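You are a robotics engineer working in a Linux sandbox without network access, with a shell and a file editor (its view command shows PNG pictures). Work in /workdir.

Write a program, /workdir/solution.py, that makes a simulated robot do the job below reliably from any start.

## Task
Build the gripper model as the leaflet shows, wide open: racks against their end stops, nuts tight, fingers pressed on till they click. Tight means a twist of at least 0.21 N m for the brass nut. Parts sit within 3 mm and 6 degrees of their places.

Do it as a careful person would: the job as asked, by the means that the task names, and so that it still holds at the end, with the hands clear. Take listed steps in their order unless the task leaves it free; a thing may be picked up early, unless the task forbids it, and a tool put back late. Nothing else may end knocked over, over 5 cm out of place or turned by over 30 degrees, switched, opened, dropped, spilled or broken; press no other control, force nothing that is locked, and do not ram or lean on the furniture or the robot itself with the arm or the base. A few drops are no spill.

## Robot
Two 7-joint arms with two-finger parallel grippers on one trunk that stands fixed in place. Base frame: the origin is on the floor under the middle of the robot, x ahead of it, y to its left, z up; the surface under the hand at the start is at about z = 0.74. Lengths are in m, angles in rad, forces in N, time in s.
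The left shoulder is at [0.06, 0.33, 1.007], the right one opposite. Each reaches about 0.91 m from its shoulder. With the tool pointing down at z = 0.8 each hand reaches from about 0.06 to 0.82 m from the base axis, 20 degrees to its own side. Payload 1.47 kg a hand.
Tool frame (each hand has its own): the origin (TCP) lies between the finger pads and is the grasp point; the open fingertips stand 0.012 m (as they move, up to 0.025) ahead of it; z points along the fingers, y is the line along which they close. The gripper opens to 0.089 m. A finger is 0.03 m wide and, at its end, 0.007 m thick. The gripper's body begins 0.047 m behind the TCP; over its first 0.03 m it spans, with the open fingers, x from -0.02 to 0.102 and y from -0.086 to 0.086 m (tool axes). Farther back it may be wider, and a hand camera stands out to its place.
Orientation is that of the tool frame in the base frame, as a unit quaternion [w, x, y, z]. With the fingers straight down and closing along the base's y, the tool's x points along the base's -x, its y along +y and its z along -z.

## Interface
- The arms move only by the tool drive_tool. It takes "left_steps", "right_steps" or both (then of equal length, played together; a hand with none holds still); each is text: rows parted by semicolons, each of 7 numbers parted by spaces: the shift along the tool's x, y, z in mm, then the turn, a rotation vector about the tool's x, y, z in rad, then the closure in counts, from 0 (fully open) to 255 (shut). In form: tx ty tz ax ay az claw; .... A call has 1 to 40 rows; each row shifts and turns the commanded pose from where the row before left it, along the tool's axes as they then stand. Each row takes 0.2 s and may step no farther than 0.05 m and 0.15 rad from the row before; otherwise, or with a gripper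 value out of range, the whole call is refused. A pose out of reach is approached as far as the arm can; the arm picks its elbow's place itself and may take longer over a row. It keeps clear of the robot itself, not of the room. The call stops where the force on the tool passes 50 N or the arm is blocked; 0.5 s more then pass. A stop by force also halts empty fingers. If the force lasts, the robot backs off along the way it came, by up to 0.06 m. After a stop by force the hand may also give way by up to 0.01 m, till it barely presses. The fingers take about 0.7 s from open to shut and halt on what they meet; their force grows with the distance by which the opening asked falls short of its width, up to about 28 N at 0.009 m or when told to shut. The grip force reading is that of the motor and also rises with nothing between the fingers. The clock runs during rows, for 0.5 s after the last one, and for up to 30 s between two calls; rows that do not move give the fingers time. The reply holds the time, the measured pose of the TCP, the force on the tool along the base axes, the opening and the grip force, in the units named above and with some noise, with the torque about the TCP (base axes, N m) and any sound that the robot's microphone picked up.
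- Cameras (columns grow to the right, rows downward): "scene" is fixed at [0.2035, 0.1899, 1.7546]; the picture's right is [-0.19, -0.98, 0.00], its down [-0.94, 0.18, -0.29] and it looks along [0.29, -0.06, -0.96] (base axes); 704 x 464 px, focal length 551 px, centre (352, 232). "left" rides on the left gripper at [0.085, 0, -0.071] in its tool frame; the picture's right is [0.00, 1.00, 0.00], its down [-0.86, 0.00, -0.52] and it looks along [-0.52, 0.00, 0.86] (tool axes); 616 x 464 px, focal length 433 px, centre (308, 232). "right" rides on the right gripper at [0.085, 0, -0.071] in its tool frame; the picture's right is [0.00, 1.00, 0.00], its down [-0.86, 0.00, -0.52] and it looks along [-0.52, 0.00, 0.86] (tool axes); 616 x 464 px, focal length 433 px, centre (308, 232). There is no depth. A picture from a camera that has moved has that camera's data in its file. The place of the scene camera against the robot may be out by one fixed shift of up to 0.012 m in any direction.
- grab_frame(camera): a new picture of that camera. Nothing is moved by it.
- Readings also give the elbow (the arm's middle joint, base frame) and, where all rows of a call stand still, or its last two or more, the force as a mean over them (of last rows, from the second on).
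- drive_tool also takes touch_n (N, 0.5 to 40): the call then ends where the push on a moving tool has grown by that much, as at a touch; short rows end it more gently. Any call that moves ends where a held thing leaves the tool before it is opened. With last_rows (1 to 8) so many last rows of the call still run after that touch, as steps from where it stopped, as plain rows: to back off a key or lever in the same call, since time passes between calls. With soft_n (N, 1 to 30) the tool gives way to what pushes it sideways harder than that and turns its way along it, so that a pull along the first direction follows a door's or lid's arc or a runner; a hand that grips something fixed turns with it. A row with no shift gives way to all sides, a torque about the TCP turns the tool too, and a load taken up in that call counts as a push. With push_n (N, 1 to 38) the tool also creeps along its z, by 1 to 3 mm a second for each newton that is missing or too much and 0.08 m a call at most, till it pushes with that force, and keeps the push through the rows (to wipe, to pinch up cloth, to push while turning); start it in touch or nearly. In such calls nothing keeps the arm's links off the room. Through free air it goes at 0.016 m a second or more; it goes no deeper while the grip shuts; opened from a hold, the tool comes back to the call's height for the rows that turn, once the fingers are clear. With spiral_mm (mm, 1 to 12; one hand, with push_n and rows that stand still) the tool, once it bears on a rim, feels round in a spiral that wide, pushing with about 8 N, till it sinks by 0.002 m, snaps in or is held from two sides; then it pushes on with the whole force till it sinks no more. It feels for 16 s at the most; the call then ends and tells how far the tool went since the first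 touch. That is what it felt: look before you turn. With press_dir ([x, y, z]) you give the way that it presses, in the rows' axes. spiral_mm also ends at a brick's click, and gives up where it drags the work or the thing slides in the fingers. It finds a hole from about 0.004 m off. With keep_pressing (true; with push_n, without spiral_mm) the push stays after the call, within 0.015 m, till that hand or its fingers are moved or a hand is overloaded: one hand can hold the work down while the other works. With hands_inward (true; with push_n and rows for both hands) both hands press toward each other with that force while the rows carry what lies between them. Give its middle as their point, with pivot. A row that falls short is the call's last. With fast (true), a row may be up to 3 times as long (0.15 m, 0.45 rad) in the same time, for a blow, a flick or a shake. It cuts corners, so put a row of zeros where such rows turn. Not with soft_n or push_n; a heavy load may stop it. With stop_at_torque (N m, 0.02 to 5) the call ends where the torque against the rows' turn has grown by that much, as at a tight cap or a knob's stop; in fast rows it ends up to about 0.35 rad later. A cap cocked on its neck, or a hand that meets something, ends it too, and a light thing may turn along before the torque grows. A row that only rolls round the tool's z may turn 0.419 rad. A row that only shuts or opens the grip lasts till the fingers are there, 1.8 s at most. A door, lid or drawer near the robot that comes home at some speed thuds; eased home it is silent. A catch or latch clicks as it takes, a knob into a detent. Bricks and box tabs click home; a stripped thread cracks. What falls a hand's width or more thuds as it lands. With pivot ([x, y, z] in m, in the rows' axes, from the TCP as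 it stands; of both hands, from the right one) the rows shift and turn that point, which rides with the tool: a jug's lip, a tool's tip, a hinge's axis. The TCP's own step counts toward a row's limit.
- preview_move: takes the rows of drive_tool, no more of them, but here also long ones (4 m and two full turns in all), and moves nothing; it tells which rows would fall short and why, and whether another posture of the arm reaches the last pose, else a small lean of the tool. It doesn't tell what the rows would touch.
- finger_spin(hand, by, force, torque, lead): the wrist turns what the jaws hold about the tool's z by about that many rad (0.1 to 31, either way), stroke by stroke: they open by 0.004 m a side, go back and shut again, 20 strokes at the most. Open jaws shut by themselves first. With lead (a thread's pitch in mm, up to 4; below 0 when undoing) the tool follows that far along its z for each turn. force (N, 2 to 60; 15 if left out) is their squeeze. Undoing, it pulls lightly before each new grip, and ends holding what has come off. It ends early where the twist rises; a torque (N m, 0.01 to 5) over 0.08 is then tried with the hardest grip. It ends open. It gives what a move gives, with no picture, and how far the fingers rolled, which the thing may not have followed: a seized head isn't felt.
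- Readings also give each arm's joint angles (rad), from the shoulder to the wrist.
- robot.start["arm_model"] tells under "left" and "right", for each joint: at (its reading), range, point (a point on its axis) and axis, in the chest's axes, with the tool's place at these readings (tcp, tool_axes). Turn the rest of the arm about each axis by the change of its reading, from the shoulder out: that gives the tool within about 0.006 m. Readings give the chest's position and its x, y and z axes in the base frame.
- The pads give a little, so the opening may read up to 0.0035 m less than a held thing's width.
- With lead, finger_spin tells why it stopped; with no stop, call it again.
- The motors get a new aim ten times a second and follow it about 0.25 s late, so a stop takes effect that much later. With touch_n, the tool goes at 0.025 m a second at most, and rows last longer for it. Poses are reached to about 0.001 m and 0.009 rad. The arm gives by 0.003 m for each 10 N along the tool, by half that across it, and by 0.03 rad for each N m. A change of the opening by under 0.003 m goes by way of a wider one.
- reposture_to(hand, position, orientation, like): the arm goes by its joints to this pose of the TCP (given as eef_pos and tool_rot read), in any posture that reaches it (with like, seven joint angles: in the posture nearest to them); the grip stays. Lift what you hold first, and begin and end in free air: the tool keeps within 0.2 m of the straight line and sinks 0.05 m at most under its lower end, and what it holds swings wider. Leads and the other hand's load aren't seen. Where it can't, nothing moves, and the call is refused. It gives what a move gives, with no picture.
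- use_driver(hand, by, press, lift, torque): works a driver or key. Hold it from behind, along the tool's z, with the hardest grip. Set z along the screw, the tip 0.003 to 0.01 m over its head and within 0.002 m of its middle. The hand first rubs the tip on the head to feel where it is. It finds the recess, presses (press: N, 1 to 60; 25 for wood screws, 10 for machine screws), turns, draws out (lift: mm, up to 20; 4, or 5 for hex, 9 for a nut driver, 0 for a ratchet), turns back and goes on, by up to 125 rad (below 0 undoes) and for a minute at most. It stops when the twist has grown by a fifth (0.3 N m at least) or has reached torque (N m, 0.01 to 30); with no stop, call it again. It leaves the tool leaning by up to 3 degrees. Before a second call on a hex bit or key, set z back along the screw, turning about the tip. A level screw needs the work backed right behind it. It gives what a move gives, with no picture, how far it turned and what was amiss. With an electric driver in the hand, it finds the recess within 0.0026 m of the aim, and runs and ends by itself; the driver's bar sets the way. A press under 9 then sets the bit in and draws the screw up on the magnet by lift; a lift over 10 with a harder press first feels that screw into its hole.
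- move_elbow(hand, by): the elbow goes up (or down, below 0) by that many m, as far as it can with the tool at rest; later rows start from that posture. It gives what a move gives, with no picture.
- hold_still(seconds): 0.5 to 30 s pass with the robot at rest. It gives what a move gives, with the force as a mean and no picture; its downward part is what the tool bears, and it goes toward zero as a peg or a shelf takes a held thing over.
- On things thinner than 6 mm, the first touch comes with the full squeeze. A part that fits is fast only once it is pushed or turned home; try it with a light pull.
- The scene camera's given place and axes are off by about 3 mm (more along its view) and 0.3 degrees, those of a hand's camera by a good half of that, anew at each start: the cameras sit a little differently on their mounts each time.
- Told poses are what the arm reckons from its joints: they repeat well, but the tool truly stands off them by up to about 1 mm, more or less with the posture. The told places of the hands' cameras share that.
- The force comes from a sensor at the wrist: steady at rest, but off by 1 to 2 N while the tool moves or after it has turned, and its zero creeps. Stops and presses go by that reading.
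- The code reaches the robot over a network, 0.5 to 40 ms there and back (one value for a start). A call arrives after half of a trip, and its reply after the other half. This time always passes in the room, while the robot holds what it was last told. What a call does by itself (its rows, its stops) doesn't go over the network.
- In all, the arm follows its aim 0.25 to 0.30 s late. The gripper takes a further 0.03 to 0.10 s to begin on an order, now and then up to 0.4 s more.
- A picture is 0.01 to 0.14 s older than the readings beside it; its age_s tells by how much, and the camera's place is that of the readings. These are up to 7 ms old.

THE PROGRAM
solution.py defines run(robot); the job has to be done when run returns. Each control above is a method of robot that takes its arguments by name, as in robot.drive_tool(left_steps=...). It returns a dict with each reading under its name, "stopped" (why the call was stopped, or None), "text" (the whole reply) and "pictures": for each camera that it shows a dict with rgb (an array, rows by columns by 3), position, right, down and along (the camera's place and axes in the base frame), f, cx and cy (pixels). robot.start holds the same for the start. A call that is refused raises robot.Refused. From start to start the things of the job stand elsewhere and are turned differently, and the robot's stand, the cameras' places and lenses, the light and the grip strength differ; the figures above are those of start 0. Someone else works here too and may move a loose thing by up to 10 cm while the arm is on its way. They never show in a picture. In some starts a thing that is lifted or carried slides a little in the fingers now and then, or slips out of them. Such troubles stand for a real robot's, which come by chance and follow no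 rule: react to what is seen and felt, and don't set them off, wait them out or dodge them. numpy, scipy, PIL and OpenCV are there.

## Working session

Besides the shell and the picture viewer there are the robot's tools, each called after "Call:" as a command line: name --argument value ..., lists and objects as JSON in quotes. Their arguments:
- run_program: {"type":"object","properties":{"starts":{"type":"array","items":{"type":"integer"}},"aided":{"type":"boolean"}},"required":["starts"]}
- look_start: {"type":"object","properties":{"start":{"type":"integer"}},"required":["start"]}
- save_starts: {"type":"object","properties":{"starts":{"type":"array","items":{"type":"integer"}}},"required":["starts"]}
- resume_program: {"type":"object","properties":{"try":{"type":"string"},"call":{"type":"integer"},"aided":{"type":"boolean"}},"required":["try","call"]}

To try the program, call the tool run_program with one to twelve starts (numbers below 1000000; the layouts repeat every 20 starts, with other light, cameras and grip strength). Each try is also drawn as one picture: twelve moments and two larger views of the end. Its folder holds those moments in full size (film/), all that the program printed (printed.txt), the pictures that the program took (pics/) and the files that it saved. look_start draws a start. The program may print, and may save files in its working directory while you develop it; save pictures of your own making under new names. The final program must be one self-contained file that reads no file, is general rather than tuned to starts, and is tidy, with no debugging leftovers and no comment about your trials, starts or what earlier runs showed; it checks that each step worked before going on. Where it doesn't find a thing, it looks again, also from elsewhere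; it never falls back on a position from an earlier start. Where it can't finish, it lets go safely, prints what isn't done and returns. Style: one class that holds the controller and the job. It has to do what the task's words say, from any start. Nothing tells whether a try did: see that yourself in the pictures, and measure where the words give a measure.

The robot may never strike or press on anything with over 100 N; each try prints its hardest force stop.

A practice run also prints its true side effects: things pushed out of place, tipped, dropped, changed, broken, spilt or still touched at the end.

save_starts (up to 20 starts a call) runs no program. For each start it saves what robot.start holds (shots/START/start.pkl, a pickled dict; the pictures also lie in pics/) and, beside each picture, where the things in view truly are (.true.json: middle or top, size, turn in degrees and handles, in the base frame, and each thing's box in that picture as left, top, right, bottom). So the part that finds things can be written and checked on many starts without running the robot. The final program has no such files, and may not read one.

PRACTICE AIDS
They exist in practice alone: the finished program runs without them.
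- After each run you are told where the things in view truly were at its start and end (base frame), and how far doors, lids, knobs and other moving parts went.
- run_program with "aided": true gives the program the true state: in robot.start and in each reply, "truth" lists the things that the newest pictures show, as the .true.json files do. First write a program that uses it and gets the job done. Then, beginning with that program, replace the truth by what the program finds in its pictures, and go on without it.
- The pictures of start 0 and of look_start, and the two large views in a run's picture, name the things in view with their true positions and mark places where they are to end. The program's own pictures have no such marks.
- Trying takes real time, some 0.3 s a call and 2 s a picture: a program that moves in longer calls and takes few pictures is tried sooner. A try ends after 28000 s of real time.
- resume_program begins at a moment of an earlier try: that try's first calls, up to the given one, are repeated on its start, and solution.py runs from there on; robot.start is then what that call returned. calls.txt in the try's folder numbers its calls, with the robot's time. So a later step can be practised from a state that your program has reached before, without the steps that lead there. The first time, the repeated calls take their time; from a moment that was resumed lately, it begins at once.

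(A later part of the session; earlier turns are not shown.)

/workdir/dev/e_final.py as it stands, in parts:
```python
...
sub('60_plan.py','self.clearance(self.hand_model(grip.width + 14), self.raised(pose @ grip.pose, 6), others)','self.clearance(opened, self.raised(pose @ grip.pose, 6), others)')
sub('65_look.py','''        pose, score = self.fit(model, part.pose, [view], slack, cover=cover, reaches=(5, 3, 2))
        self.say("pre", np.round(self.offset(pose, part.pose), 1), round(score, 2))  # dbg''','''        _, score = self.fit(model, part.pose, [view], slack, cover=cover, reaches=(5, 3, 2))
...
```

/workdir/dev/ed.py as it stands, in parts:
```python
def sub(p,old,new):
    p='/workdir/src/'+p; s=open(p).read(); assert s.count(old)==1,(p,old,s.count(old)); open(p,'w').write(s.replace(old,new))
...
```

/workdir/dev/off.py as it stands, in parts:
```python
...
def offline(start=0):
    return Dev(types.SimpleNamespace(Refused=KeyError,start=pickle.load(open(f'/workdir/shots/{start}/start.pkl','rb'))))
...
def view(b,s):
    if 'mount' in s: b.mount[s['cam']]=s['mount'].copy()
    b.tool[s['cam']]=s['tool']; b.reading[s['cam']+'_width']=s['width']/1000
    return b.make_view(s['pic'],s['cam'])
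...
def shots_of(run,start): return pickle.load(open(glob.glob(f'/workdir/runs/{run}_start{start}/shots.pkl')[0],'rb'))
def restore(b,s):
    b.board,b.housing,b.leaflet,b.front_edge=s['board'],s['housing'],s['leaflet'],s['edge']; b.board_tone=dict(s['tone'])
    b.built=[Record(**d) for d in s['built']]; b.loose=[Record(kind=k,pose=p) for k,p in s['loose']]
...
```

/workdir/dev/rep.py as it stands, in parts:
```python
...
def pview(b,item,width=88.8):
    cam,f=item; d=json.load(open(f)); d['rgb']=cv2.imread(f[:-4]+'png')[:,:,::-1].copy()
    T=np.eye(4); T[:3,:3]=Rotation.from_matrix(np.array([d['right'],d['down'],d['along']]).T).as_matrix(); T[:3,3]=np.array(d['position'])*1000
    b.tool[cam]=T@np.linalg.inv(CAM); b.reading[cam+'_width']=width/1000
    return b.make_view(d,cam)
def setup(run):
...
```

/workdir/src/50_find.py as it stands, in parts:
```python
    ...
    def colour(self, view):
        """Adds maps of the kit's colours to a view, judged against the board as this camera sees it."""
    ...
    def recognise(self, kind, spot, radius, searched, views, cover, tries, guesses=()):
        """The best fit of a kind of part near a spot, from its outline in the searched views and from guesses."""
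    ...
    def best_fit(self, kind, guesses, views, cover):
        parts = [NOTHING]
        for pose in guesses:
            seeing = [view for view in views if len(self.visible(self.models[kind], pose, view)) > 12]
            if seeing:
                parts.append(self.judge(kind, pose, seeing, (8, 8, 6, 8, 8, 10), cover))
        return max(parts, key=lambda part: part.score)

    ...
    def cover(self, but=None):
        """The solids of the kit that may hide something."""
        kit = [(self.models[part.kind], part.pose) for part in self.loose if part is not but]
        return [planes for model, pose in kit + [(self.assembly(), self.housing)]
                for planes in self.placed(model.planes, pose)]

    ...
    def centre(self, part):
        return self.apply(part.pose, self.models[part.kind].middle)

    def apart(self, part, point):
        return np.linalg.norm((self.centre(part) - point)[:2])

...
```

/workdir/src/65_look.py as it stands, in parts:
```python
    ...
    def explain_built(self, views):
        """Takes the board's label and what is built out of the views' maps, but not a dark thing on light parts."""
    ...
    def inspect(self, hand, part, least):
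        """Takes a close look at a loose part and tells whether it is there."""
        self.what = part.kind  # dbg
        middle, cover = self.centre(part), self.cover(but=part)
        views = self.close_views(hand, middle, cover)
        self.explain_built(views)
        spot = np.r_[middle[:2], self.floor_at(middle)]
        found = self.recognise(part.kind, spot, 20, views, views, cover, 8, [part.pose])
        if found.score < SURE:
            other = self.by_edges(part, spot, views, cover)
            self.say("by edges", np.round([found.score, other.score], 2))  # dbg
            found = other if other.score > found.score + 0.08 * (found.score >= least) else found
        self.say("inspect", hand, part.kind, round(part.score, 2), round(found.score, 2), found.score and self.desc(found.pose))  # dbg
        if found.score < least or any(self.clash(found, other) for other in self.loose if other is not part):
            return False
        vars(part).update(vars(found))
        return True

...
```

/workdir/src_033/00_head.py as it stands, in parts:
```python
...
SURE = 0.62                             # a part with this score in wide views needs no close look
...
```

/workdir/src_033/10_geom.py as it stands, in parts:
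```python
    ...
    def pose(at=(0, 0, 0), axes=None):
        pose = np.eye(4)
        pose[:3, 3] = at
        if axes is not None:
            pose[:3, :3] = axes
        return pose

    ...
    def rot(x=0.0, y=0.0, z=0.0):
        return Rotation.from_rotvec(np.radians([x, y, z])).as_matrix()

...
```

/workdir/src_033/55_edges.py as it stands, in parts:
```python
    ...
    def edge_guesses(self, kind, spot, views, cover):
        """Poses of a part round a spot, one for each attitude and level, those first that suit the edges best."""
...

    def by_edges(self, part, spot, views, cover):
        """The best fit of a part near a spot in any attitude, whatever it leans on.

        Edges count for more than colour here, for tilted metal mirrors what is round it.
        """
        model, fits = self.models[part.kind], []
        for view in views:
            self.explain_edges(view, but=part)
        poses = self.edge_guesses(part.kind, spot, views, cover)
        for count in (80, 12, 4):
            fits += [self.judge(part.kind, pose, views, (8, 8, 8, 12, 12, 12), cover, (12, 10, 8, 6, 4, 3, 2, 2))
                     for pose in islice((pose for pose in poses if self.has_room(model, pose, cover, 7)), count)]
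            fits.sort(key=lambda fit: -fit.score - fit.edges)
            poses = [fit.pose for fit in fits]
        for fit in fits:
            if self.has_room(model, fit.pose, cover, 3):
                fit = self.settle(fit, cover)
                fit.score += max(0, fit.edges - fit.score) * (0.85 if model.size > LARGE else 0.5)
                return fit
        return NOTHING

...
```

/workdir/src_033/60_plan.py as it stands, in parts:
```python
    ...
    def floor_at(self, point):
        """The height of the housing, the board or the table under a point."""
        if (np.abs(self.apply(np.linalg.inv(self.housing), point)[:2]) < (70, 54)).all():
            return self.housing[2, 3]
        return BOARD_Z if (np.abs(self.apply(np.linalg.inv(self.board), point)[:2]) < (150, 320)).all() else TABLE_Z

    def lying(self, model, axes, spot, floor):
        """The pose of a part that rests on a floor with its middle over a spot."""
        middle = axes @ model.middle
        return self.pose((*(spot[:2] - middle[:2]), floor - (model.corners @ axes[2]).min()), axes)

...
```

```bash
cd /workdir/dev && cp -r ../src ../src_034 && python3 - <<'E'
from ed import *
sub('55_edges.py','def by_edges(self, part, spot, views, cover):','def by_edges(self, part, spot, views, cover, guesses):')
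sub('55_edges.py','poses = self.edge_guesses(part.kind, spot, views, cover)','poses = guesses + self.edge_guesses(part.kind, spot, views, cover)')
sub('65_look.py','other = self.by_edges(part, spot, views, cover)','other = self.by_edges(part, spot, views, cover, [found.pose] if found.score else [])')
E
grep -n "by_edges" ../src/*.py; sed -n 1,12p off.py
cat > r9.py <<'E'
from rep import *
import multiprocessing as mp, sys
def both(b,kind,mk,part,cover,guess,tag):
    res=[]
    for new in (0,1):
        cl=mk(); b.explain_built(cl)
        A=sum(np.eye(3)-np.outer(v.told[:3,2],v.told[:3,2]) for v in cl); r=sum((np.eye(3)-np.outer(v.told[:3,2],v.told[:3,2]))@v.told[:3,3] for v in cl)
        mid=np.linalg.solve(A,r); spot=np.r_[mid[:2],b.floor_at(mid)]
        f=b.recognise(kind,spot,20,cl,cl,cover,8,guess)
        if f.score>=SURE: res.append(('sure',round(f.score,2))); break
        e=b.by_edges(part,spot,cl,cover,[f.pose] if f.score and new else [])
        w=e if e.score>f.score+0.08*(f.score>=0.42) else f
        res.append((round(float(f.score),2),round(float(w.score),2),w.score and b.centre(w).round().astype(int).tolist(),w.score and w.pose[2,:3].round(1).tolist()))
    print(tag,kind,*res,flush=True)
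b,P,vs=setup('037_start118')
def case(a):
    pair,kind=a; m=b.models['bar']; part=Record(kind=kind); b.loose=[]
    ax=[a for a in m.rests if abs(a[2,0])>0.9][0]
    mk=lambda:[b.colour(pview(b,P[n])) for n in pair]
    guess=[]
    if pair[0] in (200,250):
        cl=mk(); guess=[max((b.best_fit('bar',[b.lying(m,b.rot(z=y)@ax,np.array([460,211,0.]),752)],cl,b.cover(but=part)) for y in range(0,180,15)),key=lambda f:f.score).pose]
    both(b,kind,mk,part,b.cover(but=part),guess,pair)
S=shots_of('032',106)
def case2(k):
    b=offline(); pair=S[k:k+2]; s=pair[0]; kind=s['tag'].split()[1]
    restore(b,s); b.board_tone=dict(pair[1]['tone']); mk=lambda:[b.colour(view(b,x)) for x in pair]; cl=mk()
    A=sum(np.eye(3)-np.outer(v.told[:3,2],v.told[:3,2]) for v in cl); r=sum((np.eye(3)-np.outer(v.told[:3,2],v.told[:3,2]))@v.told[:3,3] for v in cl)
    mid=np.linalg.solve(A,r); own=[p for p in b.loose if p.kind==kind and b.apart(p,mid)<12]
    part=own[0] if own else Record(kind=kind)
    both(b,kind,mk,part,b.cover(but=part),[p.pose for p in own],k)
with mp.Pool(2) as Q:
    Q.map(case,[(p,'bar') for p in [(200,203),(250,253),(358,362),(373,377),(173,176),(256,260),(304,307),(310,313),(318,321),(324,327),(426,429),(433,436),(460,463)]]+[((256,260),'ring'),((304,307),'nut'),((318,321),'nut'),((324,327),'pad'),((310,313),'rack')],1)
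    Q.map(case2,[97,99,166,193,141,143,162,168,233,235,237,103,26],1)
E
time timeout 500 python3 r9.py 2>&1 | grep -v "^\[0\]"
```

```text
../src/55_edges.py:90:    def by_edges(self, part, spot, views, cover, guesses):
../src/65_look.py:133:            other = self.by_edges(part, spot, views, cover, [found.pose] if found.score else [])
import os
os.environ['OMP_NUM_THREADS']=os.environ['OPENBLAS_NUM_THREADS']='1'
# offline access to the class
import sys,glob,pickle,types,numpy as np,cv2
sys.path.insert(0,'/workdir/dev'); sys.path.insert(0,'/workdir')
from mont import mont
src=''.join(open(f).read() for f in sorted(glob.glob('/workdir/src/[0-8]*.py')))+open('/workdir/dev/x_common.py').read()
exec(compile(src,'built','exec'))
def offline(start=0):
    return Dev(types.SimpleNamespace(Refused=KeyError,start=pickle.load(open(f'/workdir/shots/{start}/start.pkl','rb'))))
def shots(run): return pickle.load(open(glob.glob(f'/workdir/runs/{run}*/shots.pkl')[0],'rb'))
def view(b,s):
(200, 203) bar (0.41, 0.41, [462, 213, 808], [1.0, -0.0, 0.0]) (0.41, 0.61, [462, 213, 808], [1.0, -0.0, 0.0])
(250, 253) bar (0.45, 0.45, [462, 213, 808], [1.0, 0.0, 0.0]) (0.45, 0.66, [462, 213, 808], [1.0, 0.0, 0.0])
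(358, 362) bar (0.06, 0.38, [402, 240, 774], [-0.0, 0.9, 0.4]) (0.06, 0.38, [402, 240, 774], [-0.0, 0.9, 0.4])
(173, 176) bar ('sure', np.float64(0.71))
(373, 377) bar (0.09, 0.41, [398, 244, 769], [0.0, 1.0, 0.3]) (0.09, 0.41, [398, 244, 769], [0.0, 1.0, 0.3])
(304, 307) bar (0.23, 0.23, [798, 459, 750], [0.0, 1.0, -0.0]) (0.23, 0.23, [798, 459, 750], [0.0, 1.0, -0.0])
(256, 260) bar (0.21, 0.21, [764, 462, 750], [0.0, 1.0, 0.0]) (0.21, 0.21, [764, 462, 750], [0.0, 1.0, 0.0])
(310, 313) bar (0.16, 0.16, [786, 291, 747], [0.0, -0.0, -1.0]) (0.16, 0.16, [786, 291, 747], [0.0, -0.0, -1.0])
(318, 321) bar (0.02, 0.07, [378, -190, 750], [0.0, 1.0, -0.0]) (0.02, 0.07, [378, -190, 750], [0.0, 1.0, -0.0])
(324, 327) bar (0.09, 0.38, [399, -212, 773], [-0.0, 1.0, 0.3]) (0.09, 0.38, [399, -212, 773], [-0.0, 1.0, 0.3])
(426, 429) bar (0.01, 0.27, [295, 96, 749], [-0.0, 1.0, -0.0]) (0.01, 0.27, [295, 96, 749], [-0.0, 1.0, -0.0])
(460, 463) bar ('sure', np.float64(0.7))
(256, 260) ring (0.21, 0.21, [767, 434, 750], [1.0, 0.1, 0.0]) (0.21, 0.21, [767, 434, 750], [1.0, 0.1, 0.0])
(304, 307) nut (0.06, 0.23, [834, 429, 754], [-1.0, 0.3, 0.0]) (0.06, 0.23, [834, 429, 754], [-1.0, 0.3, 0.0])
(433, 436) bar (0.07, 0.44, [398, 200, 773], [0.0, 1.0, 0.2]) (0.07, 0.44, [398, 200, 773], [0.0, 1.0, 0.2])
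(318, 321) nut (0.11, 0.27, [384, -144, 753], [-1.0, -0.1, 0.2]) (0.11, 0.27, [384, -144, 753], [-1.0, -0.1, 0.2])
(324, 327) pad (0.12, 0.38, [363, -247, 778], [-0.5, 0.0, 0.9]) (0.12, 0.38, [363, -247, 778], [-0.5, 0.0, 0.9])
(310, 313) rack (0.14, 0.14, [795, 298, 751], [-0.3, -1.0, -0.0]) (0.14, 0.14, [795, 298, 751], [-0.3, -1.0, -0.0])
99 pad (0.39, 0.39, [509, 164, 758], [1.0, -0.0, -0.0]) (0.39, 0.39, [509, 164, 758], [1.0, -0.0, -0.0])
97 pad (0.36, 0.36, [512, 157, 763], [0.0, 0.0, 1.0]) (0.36, 0.36, [512, 157, 763], [0.0, 0.0, 1.0])
166 pad (0.31, 0.35, [510, 165, 759], [1.0, -0.0, -0.0]) (0.31, 0.35, [510, 165, 759], [1.0, -0.0, -0.0])
193 pad (0.31, 0.39, [509, 166, 758], [-1.0, -0.0, -0.0]) (0.31, 0.39, [509, 166, 758], [-1.0, -0.0, -0.0])
141 pad (0.07, 0.18, [433, -23, 808], [-0.0, -0.0, 1.0]) (0.07, 0.18, [433, -23, 808], [-0.0, -0.0, 1.0])
143 pad (0.14, 0.17, [427, -23, 808], [-0.0, 0.0, -1.0]) (0.14, 0.17, [427, -23, 808], [-0.0, 0.0, -1.0])
162 pad (0.08, 0.08, [412, -9, 808], [0.0, -0.0, 1.0]) (0.08, 0.08, [412, -9, 808], [0.0, -0.0, 1.0])
168 pad (0.16, 0.16, [399, 34, 808], [0.0, 1.0, 0.0]) (0.16, 0.16, [399, 34, 808], [0.0, 1.0, 0.0])
233 pad (0.18, 0.18, [360, -30, 790], [1.0, -0.1, 0.0]) (0.18, 0.18, [360, -30, 790], [1.0, -0.1, 0.0])
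235 pad (0.13, 0.31, [397, -27, 810], [-0.9, 0.0, 0.4]) (0.13, 0.31, [397, -27, 810], [-0.9, 0.0, 0.4])
237 pad (0.12, 0.12, [377, 95, 789], [1.0, -0.2, -0.0]) (0.12, 0.12, [377, 95, 789], [1.0, -0.2, -0.0])
26 nut ('sure', np.float64(0.79))
103 rack (0.35, 0.53, [522, 183, 762], [-0.0, 0.6, -0.8]) (0.35, 0.53, [522, 183, 762], [-0.0, 0.6, -0.8])
real	4m3.862s
user	6m53.981s
sys	0m1.067s
```

```bash
cd /workdir && python3 dev/final.py && cp solution.py dev/final_038.py && diff dev/final_034.py dev/final_038.py; python3 -m py_compile solution.py
```

```text
attrs never read set()
undefined self attrs set()
1963 lines
1086c1086
<     def by_edges(self, part, spot, views, cover):
---
>     def by_edges(self, part, spot, views, cover, guesses):
1094c1094
<         poses = self.edge_guesses(part.kind, spot, views, cover)
---
>         poses = guesses + self.edge_guesses(part.kind, spot, views, cover)
1480c1480
<             other = self.by_edges(part, spot, views, cover)
---
>             other = self.by_edges(part, spot, views, cover, [found.pose] if found.score else [])
```

Call:
run_program --starts '[138]'

```text
start 138: the program ran to its end; ended at 1699 s after 892 calls; force stops 0; side effects: none; picture: runs/038_start138/film.png
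truly, at the start (base frame, m): gripper housing middle [0.483, -0.011, 0.791], turned 175.0 degrees; thrust ring middle [0.357, 0.238, 0.744], turned -41.0 degrees; pinion middle [0.392, 0.122, 0.757], turned 153.0 degrees; cover plate middle [0.678, 0.02, 0.756], turned 160.0 degrees; guide bar middle [0.727, 0.279, 0.75], turned -88.0 degrees; gear rack middle [0.588, 0.26, 0.77], turned -88.0 degrees; finger pad middle [0.547, 0.351, 0.763], turned -168.0 degrees; guide bar middle [0.648, -0.278, 0.759], turned -94.0 degrees; gear rack middle [0.609, -0.159, 0.77], turned 36.0 degrees; finger pad middle [0.383, -0.145, 0.751], turned -88.0 degrees; brass nut middle [0.389, 0.332, 0.75], turned 117.0 degrees; gripper finger middle [0.511, 0.311, 0.777], turned -95.0 degrees; brass nut middle [0.374, -0.264, 0.747], turned 40.0 degrees; gripper finger middle [0.517, -0.218, 0.777], turned -122.0 degrees; gripper kit board middle [0.55, 0.05, 0.746], turned -90.0 degrees; yellow plug middle [0.627, 0.427, 0.746], turned -11.0 degrees
truly, at the end (base frame, m): gripper housing middle [0.483, -0.01, 0.791], turned 174.0 degrees; cover plate middle [0.483, -0.01, 0.818], turned 174.0 degrees; guide bar middle [0.487, 0.033, 0.806], turned -6.0 degrees; gear rack middle [0.497, 0.0, 0.816], turned 174.0 degrees; finger pad middle [0.51, -0.012, 0.869], turned 174.0 degrees; guide bar middle [0.478, -0.053, 0.806], turned 174.0 degrees; gear rack middle [0.468, -0.02, 0.816], turned -6.0 degrees; finger pad middle [0.46, -0.209, 0.759], turned 58.0 degrees; brass nut middle [0.487, 0.033, 0.83], turned -71.0 degrees; gripper finger middle [0.525, -0.014, 0.849], turned 174.0 degrees; brass nut middle [0.478, -0.053, 0.83], turned -37.0 degrees
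The ring is in its place.
The pinion is in its place.
The bar is in its place.
The bar is in its place.
The rack is in its place.
The rack is in its place.
The cover is in its place.
The nut is in its place.
The nut is in its place.
The finger is in its place.
The finger is in its place.
The pad is in its place.
Trying again: the right hand was stopped in row 17 (right hand): the held thing left the tool; the commanded pose is now the measured one.
Trying again: the pad has moved.
Trying again: the fingers met something on their way to the pad.
Trying again: the fingers met something on their way to the pad.
Trying again: the fingers met something on their way to the pad.
Trying again: the fingers met something on their way to the pad.
Trying again: the fingers met something on their way to the pad.
Stopped: the fingers met something on their way to the pad. Not done: pad.
```

```bash
cd /workdir && cmp solution.py dev/final_038.py && echo same
```

```text
same
```

View /workdir/runs/038_start138/film.png

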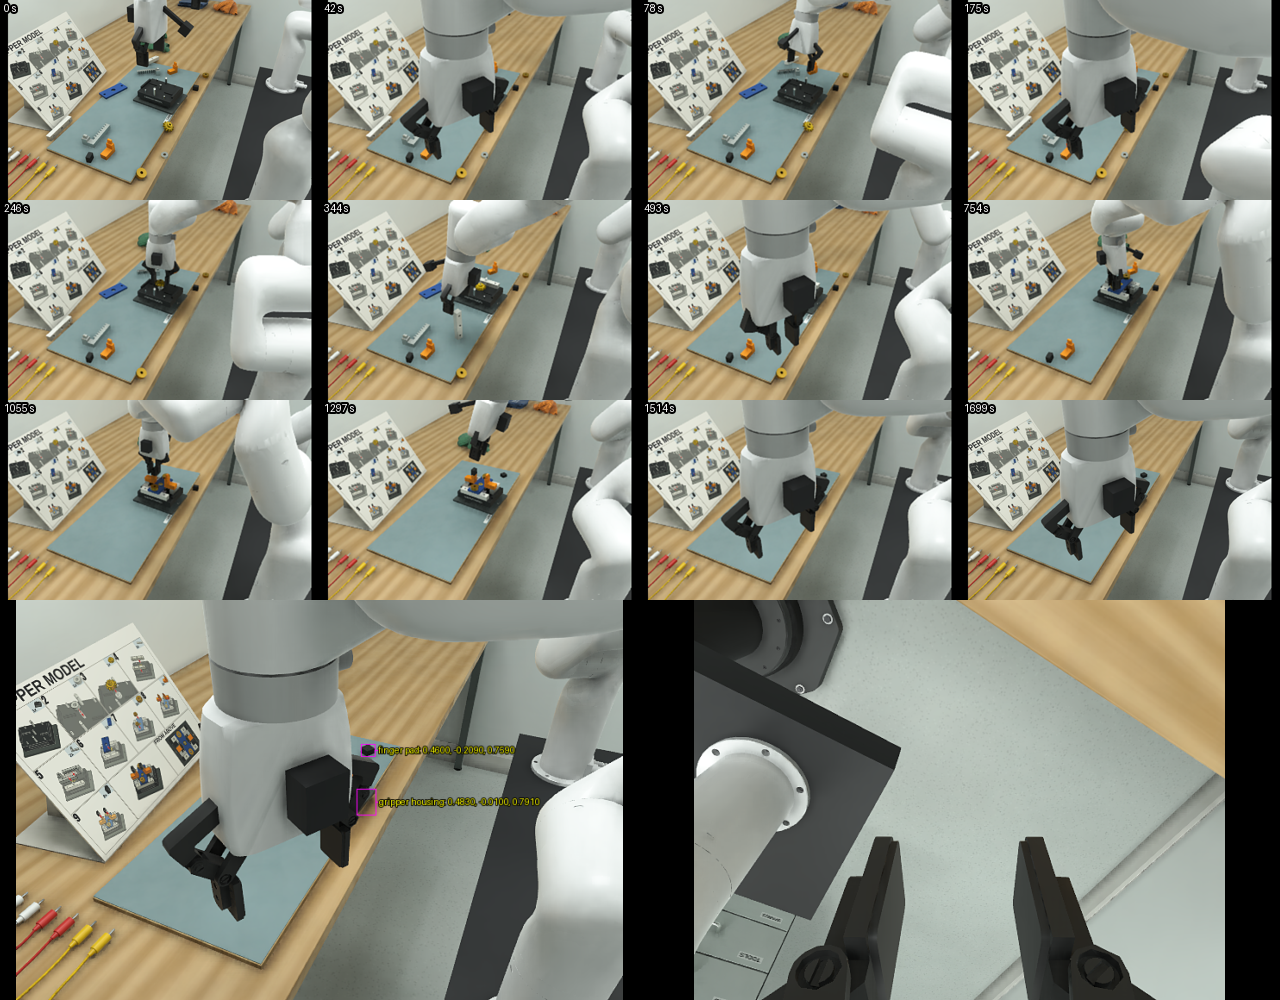

